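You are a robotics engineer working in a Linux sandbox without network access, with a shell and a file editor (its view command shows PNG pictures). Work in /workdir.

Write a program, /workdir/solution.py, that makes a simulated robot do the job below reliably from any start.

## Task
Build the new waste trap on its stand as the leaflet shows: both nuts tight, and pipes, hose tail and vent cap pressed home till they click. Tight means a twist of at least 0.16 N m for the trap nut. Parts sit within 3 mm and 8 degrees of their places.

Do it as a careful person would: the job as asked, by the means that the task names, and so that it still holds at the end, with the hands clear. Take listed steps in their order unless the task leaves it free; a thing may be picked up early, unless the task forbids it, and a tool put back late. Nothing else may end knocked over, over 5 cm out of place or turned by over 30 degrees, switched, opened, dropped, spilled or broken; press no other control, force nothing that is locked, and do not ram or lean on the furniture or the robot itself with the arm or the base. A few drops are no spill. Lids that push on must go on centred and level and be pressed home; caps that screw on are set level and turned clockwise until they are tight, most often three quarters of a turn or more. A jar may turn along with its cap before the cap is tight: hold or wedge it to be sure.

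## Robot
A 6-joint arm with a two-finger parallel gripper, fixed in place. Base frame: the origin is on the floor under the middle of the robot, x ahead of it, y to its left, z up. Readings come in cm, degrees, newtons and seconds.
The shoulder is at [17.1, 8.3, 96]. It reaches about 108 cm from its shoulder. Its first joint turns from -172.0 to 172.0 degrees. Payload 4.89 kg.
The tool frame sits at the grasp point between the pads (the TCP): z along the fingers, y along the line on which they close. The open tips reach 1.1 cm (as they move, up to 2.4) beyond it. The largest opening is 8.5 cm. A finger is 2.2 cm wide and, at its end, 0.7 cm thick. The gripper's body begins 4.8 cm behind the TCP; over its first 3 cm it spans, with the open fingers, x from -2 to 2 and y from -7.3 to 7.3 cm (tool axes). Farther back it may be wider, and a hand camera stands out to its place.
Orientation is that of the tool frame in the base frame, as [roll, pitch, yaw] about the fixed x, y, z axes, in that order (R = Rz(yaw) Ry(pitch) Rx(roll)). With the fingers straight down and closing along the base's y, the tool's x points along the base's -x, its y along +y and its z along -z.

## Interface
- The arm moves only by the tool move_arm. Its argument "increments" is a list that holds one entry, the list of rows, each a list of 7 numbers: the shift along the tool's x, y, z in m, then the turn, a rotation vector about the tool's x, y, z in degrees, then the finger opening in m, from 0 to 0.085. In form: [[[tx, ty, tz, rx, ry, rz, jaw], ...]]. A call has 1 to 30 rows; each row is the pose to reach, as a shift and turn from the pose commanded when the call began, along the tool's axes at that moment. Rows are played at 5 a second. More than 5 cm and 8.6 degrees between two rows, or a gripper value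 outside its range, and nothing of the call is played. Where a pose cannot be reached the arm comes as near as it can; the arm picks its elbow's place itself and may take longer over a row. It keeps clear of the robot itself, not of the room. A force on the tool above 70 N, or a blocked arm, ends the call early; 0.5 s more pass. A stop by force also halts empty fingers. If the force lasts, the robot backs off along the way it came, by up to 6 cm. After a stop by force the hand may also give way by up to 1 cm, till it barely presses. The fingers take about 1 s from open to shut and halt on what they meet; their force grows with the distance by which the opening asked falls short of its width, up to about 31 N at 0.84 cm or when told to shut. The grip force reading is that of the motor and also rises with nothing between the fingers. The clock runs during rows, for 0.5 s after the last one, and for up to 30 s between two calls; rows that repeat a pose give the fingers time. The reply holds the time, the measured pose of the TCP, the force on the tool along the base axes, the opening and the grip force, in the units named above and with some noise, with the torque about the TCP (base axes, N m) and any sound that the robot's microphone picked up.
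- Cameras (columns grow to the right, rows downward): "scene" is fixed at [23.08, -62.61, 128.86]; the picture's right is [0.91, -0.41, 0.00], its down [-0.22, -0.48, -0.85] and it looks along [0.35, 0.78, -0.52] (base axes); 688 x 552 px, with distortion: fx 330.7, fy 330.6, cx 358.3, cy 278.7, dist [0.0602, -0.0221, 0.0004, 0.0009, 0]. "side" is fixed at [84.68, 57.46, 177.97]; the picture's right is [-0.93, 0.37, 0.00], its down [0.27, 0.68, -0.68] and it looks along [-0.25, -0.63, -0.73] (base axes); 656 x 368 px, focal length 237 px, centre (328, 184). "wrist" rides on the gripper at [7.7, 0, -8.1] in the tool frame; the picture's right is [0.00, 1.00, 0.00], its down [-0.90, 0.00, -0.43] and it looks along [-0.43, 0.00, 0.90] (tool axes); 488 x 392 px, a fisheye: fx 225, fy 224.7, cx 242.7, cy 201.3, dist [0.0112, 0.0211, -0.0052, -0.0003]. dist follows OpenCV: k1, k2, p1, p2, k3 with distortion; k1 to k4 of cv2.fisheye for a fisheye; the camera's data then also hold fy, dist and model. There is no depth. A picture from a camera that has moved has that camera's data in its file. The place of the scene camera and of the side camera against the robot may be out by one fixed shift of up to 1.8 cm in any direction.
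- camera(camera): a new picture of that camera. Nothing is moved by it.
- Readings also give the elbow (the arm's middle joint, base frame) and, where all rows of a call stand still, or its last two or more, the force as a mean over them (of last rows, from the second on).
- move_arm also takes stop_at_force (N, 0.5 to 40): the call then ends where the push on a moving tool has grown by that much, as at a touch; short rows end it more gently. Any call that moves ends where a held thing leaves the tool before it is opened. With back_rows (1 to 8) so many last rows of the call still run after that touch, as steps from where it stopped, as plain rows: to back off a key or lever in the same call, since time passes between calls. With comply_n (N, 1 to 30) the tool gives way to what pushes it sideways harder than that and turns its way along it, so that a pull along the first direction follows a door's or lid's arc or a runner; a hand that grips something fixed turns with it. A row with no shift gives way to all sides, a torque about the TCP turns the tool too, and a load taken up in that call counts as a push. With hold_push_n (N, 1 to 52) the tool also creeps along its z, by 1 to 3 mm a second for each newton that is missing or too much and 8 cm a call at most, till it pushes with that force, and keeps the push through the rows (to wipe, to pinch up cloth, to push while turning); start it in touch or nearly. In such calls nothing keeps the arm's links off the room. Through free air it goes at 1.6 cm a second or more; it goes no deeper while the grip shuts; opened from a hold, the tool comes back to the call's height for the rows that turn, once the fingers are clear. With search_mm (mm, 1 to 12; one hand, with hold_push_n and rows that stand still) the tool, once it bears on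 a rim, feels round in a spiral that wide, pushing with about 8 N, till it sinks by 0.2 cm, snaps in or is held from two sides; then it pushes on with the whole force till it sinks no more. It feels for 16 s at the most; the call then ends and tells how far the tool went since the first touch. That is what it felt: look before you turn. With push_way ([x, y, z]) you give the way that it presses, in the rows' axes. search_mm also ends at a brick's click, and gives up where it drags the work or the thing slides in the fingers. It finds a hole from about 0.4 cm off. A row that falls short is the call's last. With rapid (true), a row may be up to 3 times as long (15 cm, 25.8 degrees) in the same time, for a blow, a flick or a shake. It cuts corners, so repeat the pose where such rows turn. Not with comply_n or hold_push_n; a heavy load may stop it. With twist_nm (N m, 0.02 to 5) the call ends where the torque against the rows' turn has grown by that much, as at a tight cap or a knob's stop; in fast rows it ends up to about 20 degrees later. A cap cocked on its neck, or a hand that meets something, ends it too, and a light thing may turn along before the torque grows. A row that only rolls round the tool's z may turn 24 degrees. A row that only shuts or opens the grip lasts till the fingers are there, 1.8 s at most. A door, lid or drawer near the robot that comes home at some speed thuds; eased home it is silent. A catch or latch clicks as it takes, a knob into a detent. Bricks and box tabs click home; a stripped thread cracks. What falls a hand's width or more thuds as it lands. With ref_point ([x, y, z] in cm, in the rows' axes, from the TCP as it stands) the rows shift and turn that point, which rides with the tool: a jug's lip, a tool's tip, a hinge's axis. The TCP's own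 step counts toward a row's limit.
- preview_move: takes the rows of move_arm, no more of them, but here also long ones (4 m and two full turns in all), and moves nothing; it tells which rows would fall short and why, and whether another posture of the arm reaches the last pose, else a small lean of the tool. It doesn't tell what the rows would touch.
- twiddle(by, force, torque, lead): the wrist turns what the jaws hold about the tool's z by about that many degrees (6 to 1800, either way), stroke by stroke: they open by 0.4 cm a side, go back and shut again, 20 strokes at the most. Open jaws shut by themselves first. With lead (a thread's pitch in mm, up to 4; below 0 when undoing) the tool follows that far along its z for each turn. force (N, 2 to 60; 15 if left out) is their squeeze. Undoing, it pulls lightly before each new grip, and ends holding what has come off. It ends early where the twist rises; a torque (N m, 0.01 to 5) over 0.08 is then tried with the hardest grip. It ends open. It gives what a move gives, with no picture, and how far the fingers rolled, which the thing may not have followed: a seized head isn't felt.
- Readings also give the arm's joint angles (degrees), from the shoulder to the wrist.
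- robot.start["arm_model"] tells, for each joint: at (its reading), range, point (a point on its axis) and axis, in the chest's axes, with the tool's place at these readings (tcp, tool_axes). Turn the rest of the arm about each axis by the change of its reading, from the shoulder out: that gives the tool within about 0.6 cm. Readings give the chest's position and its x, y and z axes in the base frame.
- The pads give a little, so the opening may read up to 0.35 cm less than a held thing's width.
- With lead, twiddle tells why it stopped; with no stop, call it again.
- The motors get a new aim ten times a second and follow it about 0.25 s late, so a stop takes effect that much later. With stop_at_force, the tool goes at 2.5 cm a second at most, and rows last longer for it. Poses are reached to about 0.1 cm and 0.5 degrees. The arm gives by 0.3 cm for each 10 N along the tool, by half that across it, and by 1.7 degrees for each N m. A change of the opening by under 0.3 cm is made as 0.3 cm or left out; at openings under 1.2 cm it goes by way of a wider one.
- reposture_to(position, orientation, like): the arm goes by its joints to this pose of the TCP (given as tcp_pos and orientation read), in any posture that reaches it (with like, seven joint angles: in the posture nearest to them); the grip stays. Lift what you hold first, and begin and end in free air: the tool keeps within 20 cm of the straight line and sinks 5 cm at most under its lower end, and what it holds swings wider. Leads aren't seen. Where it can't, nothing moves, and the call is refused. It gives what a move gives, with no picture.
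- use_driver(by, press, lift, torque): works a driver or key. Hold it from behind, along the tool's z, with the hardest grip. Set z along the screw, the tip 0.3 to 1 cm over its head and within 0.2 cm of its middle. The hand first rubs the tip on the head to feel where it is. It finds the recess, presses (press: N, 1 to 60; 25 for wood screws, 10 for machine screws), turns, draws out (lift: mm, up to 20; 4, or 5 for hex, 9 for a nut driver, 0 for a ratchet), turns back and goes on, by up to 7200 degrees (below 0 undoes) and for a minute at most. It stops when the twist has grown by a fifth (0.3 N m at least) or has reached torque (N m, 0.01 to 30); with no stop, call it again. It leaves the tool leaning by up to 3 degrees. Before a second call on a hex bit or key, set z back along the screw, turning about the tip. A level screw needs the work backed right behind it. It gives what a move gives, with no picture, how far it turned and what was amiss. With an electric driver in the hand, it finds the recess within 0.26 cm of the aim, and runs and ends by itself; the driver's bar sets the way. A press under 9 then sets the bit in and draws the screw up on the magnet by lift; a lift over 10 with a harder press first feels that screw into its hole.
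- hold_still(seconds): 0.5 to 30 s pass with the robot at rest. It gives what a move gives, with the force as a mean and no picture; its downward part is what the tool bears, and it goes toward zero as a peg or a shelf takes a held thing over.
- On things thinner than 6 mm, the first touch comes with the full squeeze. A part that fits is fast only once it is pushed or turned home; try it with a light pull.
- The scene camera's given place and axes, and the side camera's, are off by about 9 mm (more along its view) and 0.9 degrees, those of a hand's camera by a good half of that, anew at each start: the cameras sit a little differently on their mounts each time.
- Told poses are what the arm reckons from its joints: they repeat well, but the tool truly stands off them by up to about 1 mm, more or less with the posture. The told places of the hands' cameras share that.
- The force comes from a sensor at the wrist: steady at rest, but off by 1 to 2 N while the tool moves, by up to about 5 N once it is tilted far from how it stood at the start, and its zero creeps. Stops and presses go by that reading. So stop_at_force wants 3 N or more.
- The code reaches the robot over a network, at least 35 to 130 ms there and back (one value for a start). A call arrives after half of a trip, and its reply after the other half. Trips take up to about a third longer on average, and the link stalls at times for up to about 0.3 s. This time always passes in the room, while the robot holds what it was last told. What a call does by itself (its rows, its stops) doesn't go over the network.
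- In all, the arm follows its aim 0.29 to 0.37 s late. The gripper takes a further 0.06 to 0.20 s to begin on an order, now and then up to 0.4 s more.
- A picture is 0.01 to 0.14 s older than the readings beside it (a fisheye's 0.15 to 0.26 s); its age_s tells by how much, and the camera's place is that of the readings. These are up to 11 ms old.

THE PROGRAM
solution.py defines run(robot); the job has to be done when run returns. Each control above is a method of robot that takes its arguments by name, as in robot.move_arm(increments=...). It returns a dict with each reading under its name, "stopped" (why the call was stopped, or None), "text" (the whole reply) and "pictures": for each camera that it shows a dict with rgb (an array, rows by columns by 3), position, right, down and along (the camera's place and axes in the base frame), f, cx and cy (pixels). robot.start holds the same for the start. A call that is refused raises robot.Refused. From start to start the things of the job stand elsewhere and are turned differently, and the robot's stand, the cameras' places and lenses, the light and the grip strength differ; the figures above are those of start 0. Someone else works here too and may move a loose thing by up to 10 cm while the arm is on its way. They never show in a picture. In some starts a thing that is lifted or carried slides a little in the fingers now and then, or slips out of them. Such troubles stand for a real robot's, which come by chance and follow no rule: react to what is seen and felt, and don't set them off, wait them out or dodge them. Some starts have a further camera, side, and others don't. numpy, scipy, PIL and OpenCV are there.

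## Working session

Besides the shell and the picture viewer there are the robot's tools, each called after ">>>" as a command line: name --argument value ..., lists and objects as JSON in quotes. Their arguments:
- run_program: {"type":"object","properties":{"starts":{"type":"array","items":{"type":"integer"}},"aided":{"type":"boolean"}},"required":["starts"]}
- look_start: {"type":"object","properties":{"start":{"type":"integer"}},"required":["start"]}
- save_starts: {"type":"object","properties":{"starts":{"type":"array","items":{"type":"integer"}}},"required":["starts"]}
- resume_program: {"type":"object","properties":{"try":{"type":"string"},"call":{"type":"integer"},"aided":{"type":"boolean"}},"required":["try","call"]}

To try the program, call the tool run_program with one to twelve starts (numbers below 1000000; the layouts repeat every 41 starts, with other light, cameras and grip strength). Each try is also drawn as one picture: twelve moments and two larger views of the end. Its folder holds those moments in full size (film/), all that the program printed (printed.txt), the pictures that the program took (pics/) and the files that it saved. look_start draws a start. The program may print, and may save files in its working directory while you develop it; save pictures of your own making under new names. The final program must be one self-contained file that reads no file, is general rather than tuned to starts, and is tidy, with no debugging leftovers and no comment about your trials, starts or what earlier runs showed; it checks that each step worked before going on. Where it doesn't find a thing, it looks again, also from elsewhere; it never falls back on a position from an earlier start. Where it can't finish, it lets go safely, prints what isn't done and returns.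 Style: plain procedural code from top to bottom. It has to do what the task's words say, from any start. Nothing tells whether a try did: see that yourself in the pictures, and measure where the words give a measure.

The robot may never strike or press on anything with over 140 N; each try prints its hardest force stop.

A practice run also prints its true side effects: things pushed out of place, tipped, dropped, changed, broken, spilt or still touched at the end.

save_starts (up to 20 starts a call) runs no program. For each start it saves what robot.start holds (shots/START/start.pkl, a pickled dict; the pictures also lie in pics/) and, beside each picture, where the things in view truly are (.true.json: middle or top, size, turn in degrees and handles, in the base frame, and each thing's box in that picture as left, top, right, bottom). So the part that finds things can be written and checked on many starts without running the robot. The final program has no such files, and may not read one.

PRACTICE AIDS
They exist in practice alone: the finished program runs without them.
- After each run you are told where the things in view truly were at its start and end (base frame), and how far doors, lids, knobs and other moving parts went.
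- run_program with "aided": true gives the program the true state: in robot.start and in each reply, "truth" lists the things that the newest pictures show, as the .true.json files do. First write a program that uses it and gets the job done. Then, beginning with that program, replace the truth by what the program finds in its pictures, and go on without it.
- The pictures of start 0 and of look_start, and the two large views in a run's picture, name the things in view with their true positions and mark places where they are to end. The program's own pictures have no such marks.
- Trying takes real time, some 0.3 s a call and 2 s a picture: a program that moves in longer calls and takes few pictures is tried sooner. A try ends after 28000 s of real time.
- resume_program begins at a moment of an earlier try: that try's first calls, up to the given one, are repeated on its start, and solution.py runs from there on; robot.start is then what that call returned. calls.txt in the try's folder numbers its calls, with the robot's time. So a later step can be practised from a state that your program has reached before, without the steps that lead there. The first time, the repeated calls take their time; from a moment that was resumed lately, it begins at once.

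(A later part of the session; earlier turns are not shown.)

View /tmp/m.png

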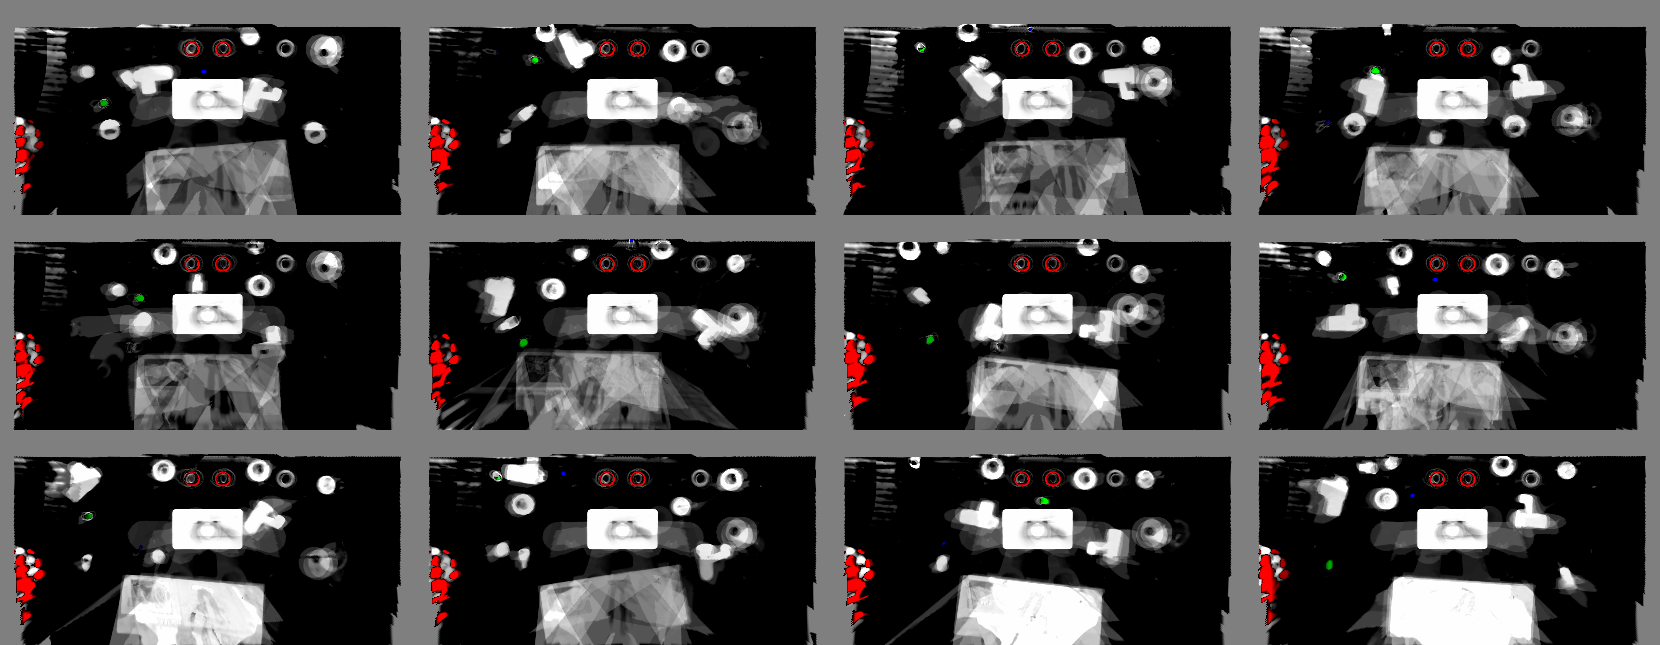

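```bash
cd /workdir; ls; wc -l src/* dev/*.py; cat src/a_head.py src/b_shapes.py
```

```text
dev
pics
runs
shots
solution.py
src
start0
   75 src/a_head.py
  148 src/b_shapes.py
   99 src/c_arm.py
  183 src/d_sight.py
   67 src/e_find.py
   38 dev/ba.py
   37 dev/body.py
   21 dev/cam.py
   23 dev/dist.py
   37 dev/joint.py
   28 dev/lib0.py
   40 dev/lib1.py
   10 dev/listtruth.py
   28 dev/load.py
   31 dev/meas.py
   15 dev/mont.py
   14 dev/t1.py
   15 dev/t2.py
   16 dev/t3.py
   14 dev/tab.py
   80 dev/vis0.py
   22 dev/x_lib.py
 1041 total
"""Builds the waste trap on its stand, step by step as the leaflet shows.

Lengths are in cm and angles in degrees. A pose is a pair (position, rotation matrix) in the base frame.
"""
import functools
import itertools
from types import SimpleNamespace

import cv2
import numpy as np
from scipy.spatial.transform import Rotation

job = SimpleNamespace()  # everything that is known during one run


class Trouble(Exception):
    """A step did not work out."""


# ---------------------------------------------------------------- geometry

X, Y, Z = np.eye(3)
DOWN = np.diag([-1.0, 1.0, -1.0])


def unit(v):
    v = np.asarray(v, float)
    return v / (np.linalg.norm(v, axis=-1, keepdims=True) + 1e-12)


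def turn(rotvec):
    return Rotation.from_rotvec(rotvec, degrees=True).as_matrix()


def rotvec_of(rot):
    return Rotation.from_matrix(rot).as_rotvec(degrees=True)


def angle_between(a, b):
    return np.degrees(np.arccos(np.clip(unit(a) @ unit(b), -1, 1)))


def swing(a, b):
    """Rotation vector of the shortest turn that takes direction a to direction b."""
    return unit(np.cross(a, b)) * angle_between(a, b)


def heading(v):
    return np.degrees(np.arctan2(v[1], v[0]))


def level(azimuth):
    return np.array([np.cos(np.radians(azimuth)), np.sin(np.radians(azimuth)), 0.0])


def wrap(angle):
    return (angle + 180) % 360 - 180


def compose(a, b):
    return a[0] + a[1] @ b[0], a[1] @ b[1]


def invert(a):
    return -a[1].T @ a[0], a[1].T


def shifted(pose, offset):
    return pose[0] + offset, pose[1]


def placed(points, pose):
    return points @ pose[1].T + pose[0]




# ---------------------------------------------------------------- shapes
# Things are made of tubes: rows of origin, axis, inner radius, outer radius and length.
# A part's frame has its origin at the bottom, z up as it is fitted and x along its branch, if it has one.

def tube(start, end, inner, outer, origin=(0, 0, 0), axis=Z):
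    return [*(origin + unit(axis) * start), *unit(axis), inner, outer, end - start]


def tubes_at(tubes, pose):
    return np.hstack([placed(tubes[:, :3], pose), tubes[:, 3:6] @ pose[1].T, tubes[:, 6:]])


def spokes(axis, count):
    first = unit(np.cross(axis, [0.31, 0.53, 0.79]))
    angles = np.arange(count)[:, None] * 2 * np.pi / count
    return np.cos(angles) * first + np.sin(angles) * np.cross(axis, first)


def skin(tubes, spacing, inset=0.0):
    """Points all over the tubes."""
    points = []
    for row in tubes:
        inner, outer, length = row[6:]
        trim = min(inset, length / 2)
        heights = np.linspace(trim, length - trim, int(length / spacing) + 2)
        radii = np.linspace(outer - inset, min(inner + inset, outer - inset), int((outer - inner) / spacing) + 2)
        for radius, height in [(radii[0], h) for h in heights] + [(r, h) for r in radii[1:] for h in heights[[0, -1]]]:
            points.append(row[:3] + row[3:6] * height + radius * spokes(row[3:6], int(6.3 * radius / spacing) + 1))
    return np.vstack(points)


def tube_distance(points, tubes):
    """Distance from each point to the nearest of the tubes; below zero inside."""
    inner, outer, length = tubes[:, 6:].T
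    inner = np.where(inner > 0, inner, -outer)
    along = points @ tubes[:, 3:6].T - (tubes[:, :3] * tubes[:, 3:6]).sum(1)
    square = (points ** 2).sum(-1)[..., None] - 2 * points @ tubes[:, :3].T + (tubes[:, :3] ** 2).sum(1)
    a = np.abs(np.sqrt(np.maximum(square - along ** 2, 0)) - (outer + inner) / 2) - (outer - inner) / 2
    b = np.abs(along - length / 2) - length / 2
    return np.where((a > 0) & (b > 0), np.hypot(a, b), np.maximum(a, b)).min(-1)


def box_distance(points, box):
    pose, half = box
    beyond = np.abs((points - pose[0]) @ pose[1]) - half
    return np.linalg.norm(np.maximum(beyond, 0), axis=-1) + np.minimum(beyond.max(-1), 0)


def ray_lengths(eye, rays, tubes, shrink=0.0):
    """How far each ray from the eye runs before it meets one of the tubes."""
    offset, axes = eye - tubes[:, :3], tubes[:, 3:6]
    height = (offset * axes).sum(1)
    beside = offset - height[:, None] * axes
    climb = rays @ axes.T + 1e-9
    a, b, c = np.maximum(1 - climb ** 2, 1e-12), rays @ beside.T, (beside ** 2).sum(1)

    def span(radius):
        root = np.sqrt(np.maximum(b * b - a * (c - radius ** 2), 0))
        return (-b - root) / a, (root - b) / a

    low, high = (shrink - height) / climb, (tubes[:, 8] - shrink - height) / climb
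    (near, far), (bore_near, bore_far) = span(tubes[:, 7] - shrink), span((tubes[:, 6] + shrink) * (tubes[:, 6] > 0))
    enter, leave = np.maximum(near, np.minimum(low, high)), np.minimum(far, np.maximum(low, high))
    enter = np.where((bore_near <= enter) & (enter < bore_far), bore_far, enter)
    return np.where((enter < leave) & (enter > 0), enter, np.inf).min(1, initial=np.inf)


def kind(colour, tubes, bulk=(), tilts=(0, 90, 180), grips=(), **more):
    """tubes have edges that can be seen, bulk only takes up room; tilts are the ways it can rest;
    grips are stretches of its axis (from, to, width between the pads, pads' middle off the axis)."""
    solid = np.array([*tubes, *bulk])
    points = skin(solid, 0.5)
    return SimpleNamespace(colour=colour, tubes=np.array(tubes), solid=solid, points=points, tilts=tilts, grips=grips,
                           middle=(points.min(0) + points.max(0)) / 2, **{"branched": False, "even": False, **more})


SOCKET_Y, RISER_X = 4.6, 6.2
BEND = [(0, SOCKET_Y * np.cos(a), -3.6 - SOCKET_Y * np.sin(a)) for a in np.linspace(0, np.pi, 7)]
BOARD_HALF, BOARD_THICKNESS = np.array([14.33, 41.52, 0]), 1.1
BENCH_HEIGHT, TABLE_X, TABLE_Y = 75.0, (-17, 45), (-60, 60)
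KINDS = {
    "board": kind("teal", [tube(0, 3.4, 0, 1.6, (7, -19, 0)), tube(0, 3.4, 0, 1.6, (7, 17, 0)),
                           tube(0, 1.3, 1.8, 2.6, (6, 33.8, 0)), tube(0, 0.8, 0.7, 1.3, (-10, -23.5, 0)),
                           tube(0, 1, 0, 2.1, (-9.5, 4.6, 0)), tube(0, 1, 0, 2.1, (-9.5, -4.6, 0)),
                           tube(0, 1, 0, 2.4, (-9.5, 23.5, 0))]),
    "stand": kind("pale", [tube(*span, 2.51, (0, y, 0)) for y in (SOCKET_Y, -SOCKET_Y)
                           for span in ((-3.6, -0.42, 1.95), (-0.42, 0, 2.26))],
                  [tube(-0.4, 2.8, 0, 2.1, a, np.subtract(b, a)) for a, b in zip(BEND, BEND[1:])], tilts=(0,),
                  branched=True),
    "seal": kind("red", [tube(0.05, 0.82, 1.93, 2.2)], tilts=(0, 20), grips=[(0, 0.9, 0.62, 1.89)], even=True),
    "nut": kind("pale", [tube(0, 1.8, 2.5, 2.86), tube(1.8, 2.03, 1.93, 2.86)], tilts=(0, 20, 90, 160, 180),
                grips=[(0, 2.1, 5.72, 0)]),
    "inlet pipe": kind("pale", [tube(0, 7.8, 1.7, 1.9), tube(7.8, 8.6, 1.7, 2.6),
                                tube(1.8, 6.2, 0, 0.91, (0, 0, 4.77), (1, 0, 0.126)),
                                tube(5.4, 7.95, 0.7, 1.1, (RISER_X, 0, 0))],
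                       tilts=(0, 85), grips=[(7.8, 8.6, 5.2, 0), (0, 7.8, 3.8, 0)], branched=True),
    "outlet tee": kind("pale", [tube(0, 4.55, 1.6, 1.9), tube(4.55, 8.8, 1.07, 2.1), tube(8.8, 10.6, 1.07, 1.4),
                                tube(1.5, 5.2, 1.6, 1.85, (0, 0, 6.8), X)],
                       tilts=(0, 90), grips=[(8.8, 10.6, 2.8, 0), (4.55, 8.8, 4.2, 0), (0, 4.55, 3.8, 0)],
                       branched=True),
    "check valve": kind("blue", [tube(0.07, 2.6, 0, 0.6)], tilts=(0, 65, 90), grips=[(0, 2.7, 1.2, 0)], even=True),
    "vent float": kind("yellow", [tube(0.1, 2.28, 0, 1.0)], tilts=(0, 30, 90), grips=[(0.1, 2.3, 2.0, 0)], even=True),
    "hose tail": kind("pale", [tube(0, 2.9, 1.18, 1.44), tube(3.2, 5.0, 0.6, 0.88)], [tube(2.9, 3.2, 0.6, 1.1)],
                      tilts=(0, 65, 90, 115), grips=[(0, 2.85, 2.86, 0), (3.3, 5.0, 1.78, 0)]),
    "vent cap": kind("pale", [tube(0, 2.86, 1.45, 1.75), tube(2.86, 3.08, 0, 1.52)], tilts=(0, 25, 65, 90, 115, 180),
                     grips=[(0, 2.85, 3.5, 0)]),
    "gasket": kind("dark", [tube(0.04, 0.74, 1.68, 2.6)], tilts=(0, 20), grips=[(0, 0.8, 1.33, 1.935)], even=True),
    "bowl": kind("pale", [tube(0, 2.24, 1.4, 1.6), tube(2.24, 4.46, 2.67, 2.89), tube(4.46, 4.6, 2.67, 4.0)],
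                 [tube(2.26, 2.4, 1.42, 2.8)], tilts=(0, 40, 59, 75, 165, 180),
                 grips=[(4.45, 4.6, 8.0, 0), (2.3, 4.4, 5.78, 0), (0, 2.1, 3.2, 0)]),
    "strainer": kind("pale", [tube(0, 1.54, 2.29, 2.55), tube(1.54, 2.45, 0, 0.37), tube(2.45, 3.6, 0, 0.79)],
                     [tube(0.02, 0.2, 0, 2.3)], tilts=(0, 20, 90, 128),
                     grips=[(2.6, 3.6, 1.58, 0), (0, 1.5, 5.1, 0)]),
}


# ---------------------------------------------------------------- the hand

def fingertip(opening):
    """How far the fingertips reach beyond the TCP; they swing on links."""
    return np.sqrt(5.75 ** 2 - (opening / 2 - 0.57) ** 2) - 3.3


def pad_points(opening, spacing=0.75):
    """Points on the two finger pads, in the tool frame."""
    across, back = np.linspace(-1.1, 1.1, int(2.2 / spacing) + 2), np.linspace(0, 3.75, int(3.75 / spacing) + 1)
    return np.array([(x, side * (opening / 2 + y), fingertip(opening) - z)
                     for x in across for z in back for y in (0, 0.75 + 0.13 * z) for side in (1, -1)])


@functools.lru_cache
def hand_balls(opening):
    """The hand and its camera as balls (x, y, z, radius) in the tool frame."""
    half, tip = opening / 2, fingertip(opening)
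    crank = np.arctan2(3.7, 4.4) - np.arcsin((half - 0.57) / 5.75) - 0.12
    knuckle, elbow = (half + 2.55, tip - 5.1), (3.06 + 3.17 * np.cos(crank), -8.35 + 3.17 * np.sin(crank))
    links = [((half + 0.8, tip - 4.1), knuckle, 0.7, 0.7), (knuckle, elbow, 0.7, 0.7), (elbow, (3.06, -8.35), 0.7, 0.7),
             ((1.32, -7.75), (half + 0.75, tip - 4.45), 1.35, 0.65), ((2.2, -8.4), (2.2, -9), 0.9, 2.3)]
    balls = [(*point, 0) for point in pad_points(opening)]
    for a, b, width, radius in links:
        count = int(np.hypot(*np.subtract(a, b)) / 0.9) + 2
        balls += [(x, side * y, z, radius) for y, z in np.linspace(a, b, count)
                  for x in np.linspace(-width, width, 3 if width > 1 else 2) for side in (1, -1)]
    balls += [(0, 0, -z, 4.1) for z in (11.5, 13.5, 15.5, 17.5)] + [(0, 0, -z, 4.6) for z in (20, 22, 24.5, 27)]
    balls += [(-4.7, 0, -z, 1.6) for z in (8.2, 9.6, 11)] + [(5, 0, -12.2, 1.2), (6.5, 0, -11.6, 1.2)]
    return np.array(balls + [(8.6, 0, -9.7, 2.3)])
```

```bash
cd /workdir; cat src/c_arm.py src/d_sight.py
```

```text
# ---------------------------------------------------------------- the arm

def measure_arm(start):
    model = start["arm_model"]
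    point = np.array(model["point"]) + start["chest position"]
    axis = np.array(model["axis"])
    tcp = np.array(model["tcp"]) + start["chest position"]
    job.arm = SimpleNamespace(
        base=point[0], side=(point[6] - point[0]) @ axis[1],
        upper=np.linalg.norm(np.cross(point[3] - point[1], axis[1])),
        fore=np.linalg.norm(np.cross(point[4] - point[3], axis[1])),
        knuckle=(point[4] - point[6]) @ axis[5], hand=(tcp - point[5]) @ axis[6])


def posture(pose):
    """Base angle, wrist roll and the joints' places for a tool pose; None where the arm cannot go."""
    arm, along = job.arm, pose[1][:, 2]
    wrist = pose[0] - along * arm.hand
    out = wrist - arm.base
    if np.hypot(*out[:2]) < 28:
        return None
    base_angle = heading(out) - np.degrees(np.arcsin(arm.side / np.hypot(*out[:2])))
    ahead, across = level(base_angle), level(base_angle + 90)
    if abs(across @ along) > 0.9:
        return None
    link = unit(np.cross(across, along))
    knuckle = wrist + link * arm.knuckle
    reach = np.array([(knuckle - arm.base) @ ahead, knuckle[2] - arm.base[2]])
    span = np.linalg.norm(reach)
    roll = np.degrees(np.arctan2(np.cross(link, pose[1][:, 0]) @ along, link @ pose[1][:, 0]))
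    if not 24 < span < arm.upper + arm.fore - 0.8:
        return None
    rise = np.arctan2(reach[1], reach[0]) + np.arccos(
        (arm.upper ** 2 + span ** 2 - arm.fore ** 2) / (2 * arm.upper * span))
    elbow = arm.base + arm.upper * (ahead * np.cos(rise) + Z * np.sin(rise))
    return SimpleNamespace(base_angle=base_angle, roll=roll, wrist=wrist, knuckle=knuckle, elbow=elbow,
                           link=link, across=across, spare=arm.upper + arm.fore - span)


def reachable(pose):
    joints = posture(pose)
    return joints is not None and abs(joints.roll) < 168


def lean_and_spin(pose):
    """Splits an orientation into a lean off the vertical and a spin that keeps the wrist roll in range."""
    lean = swing(-Z, pose[1][:, 2])
    spin = heading((turn(-lean) @ pose[1] @ DOWN)[:, 0])
    joints = posture(pose)
    if joints is not None:
        spin += 360 * np.round((joints.base_angle - joints.roll - spin) / 360)
    return lean, spin


def leg(a, b, step=4.5):
    """Poses along a straight line from a to b, one for each row."""
    (lean_a, spin_a), (lean_b, spin_b) = lean_and_spin(a), lean_and_spin(b)
    sweep = np.linalg.norm(lean_b - lean_a) + abs(spin_b - spin_a)
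    count = int(np.ceil(max(np.linalg.norm(b[0] - a[0]) / step, sweep / 8, 1)))
    return [(a[0] + t * (b[0] - a[0]),
             turn(lean_a + t * (lean_b - lean_a)) @ turn(Z * (spin_a + t * (spin_b - spin_a))) @ DOWN)
            for t in np.arange(1, count + 1) / count]


def note(reply):
    job.pose = (np.array(reply["tcp_pos"], float),
                Rotation.from_euler("xyz", reply["orientation"], degrees=True).as_matrix())
    job.width = reply["grip_width"]
    job.reply = reply
    return reply


def play(rows, **options):
    """Plays rows of (shift in cm, turn in degrees) along the tool's axes with the present jaw order."""
    rows = [[*(float(v) / 100 for v in row[:3]), *(float(v) for v in row[3:]), job.jaw / 100] for row in rows]
    return note(job.robot.move_arm(increments=[rows], **options))


def follow(poses, rest=1, **options):
    """Moves through the poses and returns the last reply; a stop ends the move."""
    poses = list(poses) + [poses[-1]] * rest
    for first in range(0, len(poses), 30):
        back = invert(job.pose)
        steps = [compose(back, pose) for pose in poses[first:first + 30]]
        reply = play([[*shift, *rotvec_of(rot)] for shift, rot in steps], **options)
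        if reply["stopped"]:
            break
    return reply


def move(pose, step=4.5, **options):
    return follow(leg(job.pose, pose, step), **options)


def set_jaw(opening, rows=2):
    job.jaw = float(np.clip(opening, 0, 8.5))
    return play([[0] * 6] * rows)




# ---------------------------------------------------------------- pictures

def view_of(picture, tool, opening):
    """A wrist picture with the poses it was taken at."""
    axes = Rotation.from_matrix(np.array([picture["right"], picture["down"], picture["along"]]).T).as_matrix()
    told = (np.array(picture["position"], float), axes)
    return SimpleNamespace(rgb=picture["rgb"].astype(np.float32), told=told, tool=tool, opening=round(opening, 1),
                           focal=np.array([picture["f"], picture["fy"]]), dist=picture["dist"],
                           centre=np.array([picture["cx"], picture["cy"]]), hand=None, signs=None)


def take_view():
    return view_of(job.robot.camera(camera="wrist")["pictures"]["wrist"], job.pose, job.width)


def camera_of(view):
    return compose(view.told, job.camera_error)


def project(view, points):
    eye, axes = camera_of(view)
    local = (points - eye) @ axes
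    off_axis = np.hypot(local[..., 0], local[..., 1]) + 1e-12
    angle = np.arctan2(off_axis, local[..., 2])
    bent = angle * np.polyval([*view.dist[::-1], 1], np.minimum(angle, 1.5) ** 2)
    return view.centre + view.focal * local[..., :2] * (bent / off_axis)[..., None]


def sample(image, pixels, outside=0.0, how=cv2.INTER_LINEAR):
    flat = pixels.reshape(-1, pixels.shape[-2], 2).astype(np.float32)
    values = cv2.remap(image, flat, None, how, borderValue=outside)
    return values.reshape(pixels.shape[:-1] + image.shape[2:])


def hand_range(view):
    """For each pixel, the distance beyond which the hand or the lens's rim hides things."""
    if view.hand is None:
        balls = np.vstack([hand_balls(view.opening), np.pad(pad_points(view.opening, 0.2), ((0, 0), (0, 1)))])
        balls = balls[(balls[:, 2] > -9.2) & (balls[:, 0] < 3)]
        centres = placed(balls[:, :3], view.tool)
        ranges = np.linalg.norm(centres - camera_of(view)[0], axis=1)
        radii = (balls[:, 3] + 0.17) / ranges * view.focal[0]
        view.hand = np.zeros(view.rgb.shape[:2], np.float32)
        cv2.circle(view.hand, view.centre.astype(int), int(view.focal[0] * 1.03), 1e3, -1)
        for k, pixel in zip(np.argsort(-ranges), project(view, centres)[np.argsort(-ranges)]):
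            cv2.circle(view.hand, pixel.round().astype(int), int(radii[k] + 0.5), ranges[k] - balls[k, 3], -1)
        view.hand[:3], view.hand[-3:], view.hand[:, :3], view.hand[:, -3:] = 0, 0, 0, 0
    return view.hand


def in_sight(view, points, blockers):
    """Which of the points the picture shows."""
    eye = camera_of(view)[0]
    ranges = np.linalg.norm(points - eye, axis=1)
    seen = sample(hand_range(view), project(view, points), how=cv2.INTER_NEAREST) > ranges
    seen[seen] = ray_lengths(eye, unit(points[seen] - eye), blockers, 0.015) > ranges[seen] - 0.05
    return seen


# ---------------------------------------------------------------- fitting shapes to the edges in pictures

def tube_edges(tubes, eye):
    """Points and directions along the tubes' rims and along their sides as seen from the eye."""
    points, directions = [], []
    for row in tubes:
        origin, axis, (inner, outer, length) = row[:3], row[3:6], row[6:]
        for radius in (outer, inner)[:1 + (inner > 0)]:
            ring = spokes(axis, int(radius * 16) + 4)
            points += [origin + ring * radius, origin + ring * radius + axis * length]
            directions += [np.cross(axis, ring)] * 2
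        toward = eye - origin - axis * ((eye - origin) @ axis)
        cos = min(outer / np.linalg.norm(toward), 1)
        heights = np.arange(0.2, length - 0.1, 0.35)[:, None]
        for side in (1, -1):
            flank = unit(toward) * cos + np.cross(axis, unit(toward)) * side * np.sqrt(1 - cos ** 2)
            points.append(origin + flank * outer + axis * heights)
            directions.append(axis + 0 * heights)
    return np.vstack(points), np.vstack(directions)


def board_edges(pose):
    corners = BOARD_HALF * np.array([[1, 1, 0], [-1, 1, 0], [-1, -1, 0], [1, -1, 0], [1, 1, 0]])
    lines = [np.linspace(a, b, int(np.linalg.norm(b - a) / 0.7))[2:-2] for a, b in zip(corners, corners[1:])]
    return placed(np.vstack(lines), pose), np.vstack([unit(np.gradient(line, axis=0)) for line in lines]) @ pose[1].T


def expected_edges(thing, view, blockers):
    """The edges that a thing should show: points, the way across each, and which lie on its outline."""
    eye = camera_of(view)[0]
    own = solid_of([thing])
    points, directions = (board_edges(thing.pose) if thing.name == "board" else
                          tube_edges(tubes_at(thing.kind.tubes, thing.pose), eye))
    seen = in_sight(view, points, np.vstack([own, blockers]))
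    points, across = points[seen], unit(np.cross(directions, points - eye))[seen]
    misses = [np.isinf(ray_lengths(eye, unit(points + side * across - eye), own)) for side in (0.1, -0.1)]
    return points, across, misses[0] | misses[1]


def find_edges(view, points, across, reach):
    """Looks across each expected edge: the offset of the real one in pixels, its contrast, and pixels per cm."""
    pixels = project(view, points)
    step = (project(view, points + across * 0.01) - pixels) * 100
    offsets = np.arange(-reach - 1, reach + 1.01, 0.5)
    colours = sample(view.rgb, pixels[:, None] + offsets[:, None] * unit(step)[:, None], how=cv2.INTER_CUBIC)
    slope, offsets = np.linalg.norm(colours[:, 2:] - colours[:, :-2], axis=2), offsets[2:-2]
    peaks = (slope[:, 1:-1] >= slope[:, 2:]) & (slope[:, 1:-1] >= slope[:, :-2])
    merit = peaks * np.minimum(slope[:, 1:-1], 60) * np.exp(-0.5 * (offsets / (0.6 * reach)) ** 2)
    best, rows = merit.argmax(1), np.arange(len(points))
    before, top, after = slope[rows, best], slope[rows, best + 1], slope[rows, best + 2]
    found = offsets[best] + 0.25 * (before - after) / np.minimum(before - 2 * top + after, -1e-6) * peaks[rows, best]
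    return found, top * peaks[rows, best], np.linalg.norm(step, axis=1)


def solid_of(things):
    return np.vstack([np.zeros((0, 9))] + [tubes_at(thing.kind.solid, thing.pose) for thing in things])


def middle_of(thing):
    return placed(thing.kind.middle, thing.pose)


def nudged(pose, change, pivot):
    """The pose shifted by change[:3] and turned about the pivot by change[3:], in radians."""
    rot = turn(np.degrees(change[3:]))
    return pivot + rot @ (pose[0] - pivot) + change[:3], rot @ pose[1]


def edge_equations(thing, pivot, view, blockers, reach):
    """One row for each edge point: how it follows the thing, how it follows the camera, its offset and weight."""
    points, across, outline = expected_edges(thing, view, blockers)
    if reach > 3:
        points, across, outline = points[outline], across[outline], outline[outline]
    if not len(points):
        return np.zeros((0, 14))
    found, contrast, scale = find_edges(view, points, across, reach)
    eye, axes = camera_of(view)
    rates = np.hstack([across, np.cross(points - pivot, across), -across @ axes, -np.cross(points - eye, across) @ axes])
    return np.column_stack([rates * scale[:, None], found, np.clip((contrast - 5) / 25, 0, 1) * np.where(outline, 1, 0.4)])


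def fit(bodies, views, reaches, others=(), with_camera=False):
    """Moves each body onto the edges in the pictures. A body is a list of things that move as one, with the
    leeway of its pose (three times cm, three times degrees). The camera's place on the hand may be fitted too."""
    everything = [thing for things, _ in bodies for thing in things] + list(others)
    firmness = 1 / (np.concatenate([leeway for _, leeway in bodies] + [[1, 1, 1, 1, 1, 1]])
                    * np.tile([1, 1, 1, np.pi / 180, np.pi / 180, np.pi / 180], len(bodies) + 1)) ** 2
    total = np.zeros(len(firmness))
    for reach in reaches:
        blocks, pivots = [], [np.mean([middle_of(thing) for thing in things], 0) for things, _ in bodies]
        for index, (things, _) in enumerate(bodies):
            for thing in things:
                blockers = solid_of(t for t in everything if t is not thing)
                rows = np.vstack([edge_equations(thing, pivots[index], view, blockers, reach) for view in views])
                block = np.zeros((len(rows), len(total) + 2))
                block[:, 6 * index:6 * index + 6], block[:, -8:] = rows[:, :6], rows[:, 6:]
                blocks.append(block)
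        rows = np.vstack(blocks)
        rates, found, weights, change = rows[:, :-2], rows[:, -2], rows[:, -1], np.zeros(len(total))
        rates[:, -6:] *= with_camera
        for softness in (1, 0.5, 0.3, 0.25, 0.25):
            weighted = rates.T * (weights / (1 + ((found - rates @ change) / (softness * reach)) ** 2))
            change = np.linalg.solve(weighted @ rates + np.diag(firmness), weighted @ found - firmness * total)
        total += change
        for index, (things, _) in enumerate(bodies):
            for thing in things:
                thing.pose = nudged(thing.pose, change[6 * index:6 * index + 6], pivots[index])
        job.camera_error = compose(job.camera_error, (change[-6:-3], turn(np.degrees(change[-3:]))))


def agreement(thing, views, others=()):
    """How well the pictures bear a thing out: the share of its outline that is found, the number of outline
    points in sight, and the number of all its edge points found less those missed."""
    hits, outlines = [np.zeros(0)], [np.zeros(0, bool)]
    for view in views:
        points, across, outline = expected_edges(thing, view, solid_of(others))
        if len(points):
            found, contrast, scale = find_edges(view, points, across, 2.5)
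            hits.append(np.clip((contrast - 5) / 8, 0, 1) * np.clip(2 - np.abs(found) / (0.45 + 0.02 * scale), 0, 1))
            outlines.append(outline)
    hits, outline = np.concatenate(hits), np.concatenate(outlines)
    return hits[outline].sum() / max(outline.sum(), 1), outline.sum(), (hits - np.where(outline, 0.5, 0.35)).sum()
```

```bash
cd /workdir; cat src/e_find.py dev/load.py dev/x_lib.py; cat /tmp/t.py
```

```text
# ---------------------------------------------------------------- finding things by their colour and outline

def new_thing(name, pose):
    return SimpleNamespace(name=name, kind=KINDS[name], pose=pose)


def chroma(view):
    """Redness and blueness against green, and the brightness, all as logarithms."""
    logs = np.log(cv2.GaussianBlur(view.rgb, (0, 0), 0.6) + 8)
    return logs[..., 0] - logs[..., 1], logs[..., 2] - logs[..., 1], logs[..., 1]


def flat_grid(centre, half_x, half_y, cell):
    xs, ys = (np.arange(-round(half / cell), round(half / cell) + 1) * cell for half in (half_x, half_y))
    return centre + xs[:, None, None] * X + ys[None, :, None] * Y


def find_board(views):
    """The teal board as the pictures show it, to a few cm; None if they show no such rectangle."""
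    grid, teal = flat_grid(np.array([70, 0, BENCH_HEIGHT]), 45, 80, 0.5), []
    for view in views:
        red, blue, _ = chroma(view)
        clear = np.where(hand_range(view) > 100, np.where((red < -0.13) & (blue - red > 0.1), 1, -0.5), 0)
        teal.append(sample(clear.astype(np.float32), project(view, grid)))
    mask = cv2.morphologyEx((np.sum(teal, 0) > 0.2).astype(np.uint8), cv2.MORPH_OPEN, np.ones((5, 5)))
    _, labels, stats, _ = cv2.connectedComponentsWithStats(cv2.morphologyEx(mask, cv2.MORPH_CLOSE, np.ones((9, 9))))
    if len(stats) < 2:
        return None
    middle, size, angle = cv2.minAreaRect(grid[labels == 1 + stats[1:, 4].argmax()][:, :2].astype(np.float32))
    if np.abs(np.sort(size) / 2 - BOARD_HALF[:2]).max() > 4:
        return None
    yaw = (angle + 90 * (size[0] > size[1]) + 90) % 180 - 90
    return new_thing("board", (np.array([*middle, BENCH_HEIGHT]), turn(Z * yaw)))


def picture_area(view, corners):
    """The pixels inside a flat figure with these corners."""
    rim = np.linspace(corners, np.roll(corners, -1, 0), 24, axis=1).reshape(-1, 3)
    return cv2.fillPoly(np.zeros(view.rgb.shape[:2], np.uint8), [project(view, rim).round().astype(np.int32)], 1)


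def rectangle(pose, xs, ys, z=0.0):
    return placed(np.array([(xs[0], ys[0], z), (xs[1], ys[0], z), (xs[1], ys[1], z), (xs[0], ys[1], z)]), pose)


def colour_signs(view):
    """For each colour of part a picture that is 1 where it shows, -1 where it does not and 0 where one can't tell."""
    if view.signs is None:
        red, blue, light = chroma(view)
        clear = hand_range(view) > 100
        board = picture_area(view, rectangle(job.board.pose, *(BOARD_HALF[:2, None] * [-1, 1])))
        table = picture_area(view, rectangle(job.board.pose, TABLE_X, TABLE_Y, -BOARD_THICKNESS)) > 0
        on_board, near_board = (how(board, np.ones((5, 5))) > 0 for how in (cv2.erode, cv2.dilate))
        teal, wood = (np.median(np.stack([red, blue, light], -1)[area & clear], 0) if (area & clear).sum() > 2000 else usual
                      for area, usual in ((on_board, (-0.33, -0.05, 4.7)), (table & ~near_board, (0.18, -0.35, 5.2))))
        off_teal, off_wood = red - teal[0], blue - wood[1]
        off_both = 0.5 * off_teal + 0.86 * (blue - teal[1])
        bare = np.where(on_board, off_teal / 0.14, np.where(near_board, off_both / 0.1, off_wood / 0.13))
        vivid = {"red": np.minimum(red - 0.2, red + blue - 0.1) * 8, "blue": (blue - 0.25) * 8,
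                 "yellow": np.minimum(-0.32 - blue - red * 0.8, -0.42 - blue) * 8}
        pale = np.minimum((bare - 1) * 2, -np.max(list(vivid.values()), 0))
        signs = {**vivid, "pale": np.minimum(pale, 0.3 + (light - teal[2] + 0.5) * 2),
                 "dark": np.minimum(pale + 0.5, (teal[2] - light) * 4)}
        view.signs = {colour: (np.clip(sign, -1, 1) * (clear & table)).astype(np.float32) for colour, sign in signs.items()}
    return view.signs
import glob,pickle,sys,time
for _f in sorted(glob.glob('/workdir/src/*.py')): exec(compile(open(_f).read(),_f,'exec'))
measure_arm(pickle.load(open('/workdir/shots/0/start.pkl','rb')))
np.set_printoptions(precision=2,suppress=True,linewidth=160)
def save(f,im): cv2.imwrite(f,np.clip(im,0,255).astype(np.uint8)[:,:,::-1] if im.ndim==3 else im)
def rpose(r): return np.array(r['tcp_pos'],float),Rotation.from_euler('xyz',r['orientation'],degrees=True).as_matrix()
def loadview(f):
    q=pickle.load(open(f,'rb')); p=q['pictures']['wrist']
    if 'reading' in q and 'tcp_pos' in q['reading']: v=view_of(p,rpose(q['reading']),q['reading']['grip_width'])
    else:
        v=view_of(p,None,8.5); v.tool=compose(v.told,invert((np.array([7.7,0,-8.1]),np.array([[0,1,0],[-.9,0,-.43],[-.43,0,.9]]).T)))
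    v.truth=q.get('truth'); return v
def thing(name,pose): return SimpleNamespace(name=name,kind=KINDS.get(name),pose=pose)
def draw(view,things,k=2,others=(),centre=None,half=None,size=None):
    im=np.clip(view.rgb,0,255).astype(np.uint8)
    if centre is not None:
        c=project(view,np.array(centre)); k=size/(2*half*225/np.linalg.norm(camera_of(view)[0]-centre)); M=np.array([[k,0,size/2-k*c[0]],[0,k,size/2-k*c[1]]]); sh=(size,size)
    else: M=np.array([[k,0,(k-1)/2],[0,k,(k-1)/2]]); sh=(int(im.shape[1]*k),int(im.shape[0]*k))
    im=cv2.warpAffine(im,M,sh,flags=cv2.INTER_CUBIC)
    for t in things:
        P,a,o=expected_edges(t,view,solid_of(x for x in list(things)+list(others) if x is not t and x.name!='board'))
        if len(P):
            for q,s in zip(project(view,P)@M[:,:2].T+M[:,2],o): cv2.circle(im,(int(q[0]*16),int(q[1]*16)),14,(255,0,255) if s else (0,90,255),-1,cv2.LINE_AA,4)
    return im
def grid(ims,cols):
    ims=list(ims)
    while len(ims)%cols: ims.append(ims[0]*0)
    return np.vstack([np.hstack(ims[i:i+cols]) for i in range(0,len(ims),cols)])
import pickle
def show(tag,r=None):
    r=r or job.reply
    extra=[l for l in r['text'].split('\n') if l.split(':')[0] not in('time','tcp_pos','orientation','wrist_force','wrist_torque','grip_width','finger_force','joint angles','elbow','chest position','chest axes',"joints allow a turn about the tool's z of")]
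    print(tag,'t',r['time'],r['tcp_pos'],r['orientation'],'F',r['wrist_force'],'T',r['wrist_torque'],'w',r['grip_width'],r['finger_force'],*[e[:110] for e in extra])
def snap(name,cam='wrist'):
    r=job.robot.camera(camera=cam); r['reading']={k:v for k,v in job.reply.items() if k!='pictures'}; pickle.dump(r,open(f'{name}.pkl','wb'))
    cv2.imwrite(f'{name}.png',r['pictures'][cam]['rgb'][:,:,::-1]); return r
def truth(r,name): print('   truth',name,[(t['centre'],t['yaw'],t['tilt']) for t in r['truth'] if name in t['name']])
def tip(w): return 1.1+np.sqrt(5.75**2-(3.7-(8.54-w)/2)**2)-4.4
def frame(a,b):
    a=unit(a); b=unit(b-a*(a@np.array(b,float))); return np.array([b,np.cross(a,b),a]).T
def gr(az,phi,h,d,w,flip=1,px=0,py=0):
    u=level(az); e=Z; c,s=np.cos(np.radians(phi)),np.sin(np.radians(phi))
    z=-(c*e+s*u); x=flip*(c*u-s*e); R=np.array([x,np.cross(z,x),z]).T
    return e*h-z*(tip(w)-d)-x*px-R[:,1]*py,R
def back(pose,d): return pose[0]-pose[1][:,2]*d,pose[1]
def init(robot):
    job.robot=robot; r=robot.start
    measure_arm(pickle.load(open('/workdir/shots/0/start.pkl','rb')) if 'arm_model' not in r else r)
    if 'tcp_pos' not in r: r=robot.hold_still(seconds=0.5)
    note(r); job.jaw=min(8.5,r['grip_width']) if r['finger_force']<8 else 0
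exec(open('/workdir/dev/load.py').read())
out={};ims=[]
for s in (1,2,4,7,12,13,24,26,28,31,37,40):
    vs=[loadview(f'runs/010_start{s}/v_{k}.pkl') for k in range(10)]; job.camera_error=(np.zeros(3),np.eye(3)); t=time.time()
    b=job.board=find_board(vs[:3]); tb=[t for t in vs[1].truth if 'board' in t['name']][0]['centre']
    if b is None: print(s,'none'); continue
    p0=b.pose[0].copy()
    fit([([b],[5,5,2,.05,.05,5])],vs,(20,14,10,7,5,4,3),with_camera=True)
    for v in vs: v.hand=None
    fit([([b],[5,5,2,.05,.05,5])],vs,(2,1.5,1.5),with_camera=True)
    print(s,p0[:2]-tb[:2],b.pose[0]-[*tb[:2],75.1],rotvec_of(b.pose[1])[2].round(2),'cam',job.camera_error[0],rotvec_of(job.camera_error[1]),np.round(agreement(b,vs),2),round(time.time()-t,1))
    out[s]=(job.camera_error,b.pose)
    g=flat_grid(b.pose[0]+[8,0,1],32,62,.3); A=[]
    for c in (('pale','pale','pale'),('red','yellow','blue')):
        S=[np.array([sample(colour_signs(v)[k],project(v,g)) for v in vs]) for k in c]; A.append(np.stack([x.sum(0)/np.maximum(abs(x).sum(0),1) for x in S],-1))
    ims.append(np.where(A[1].max(-1,keepdims=True)>0,np.clip(A[1],0,1)*255,(A[0]+1)*127))
pickle.dump(out,open('/tmp/cal.pkl','wb')); save('/tmp/m.png',grid(ims,4))
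```

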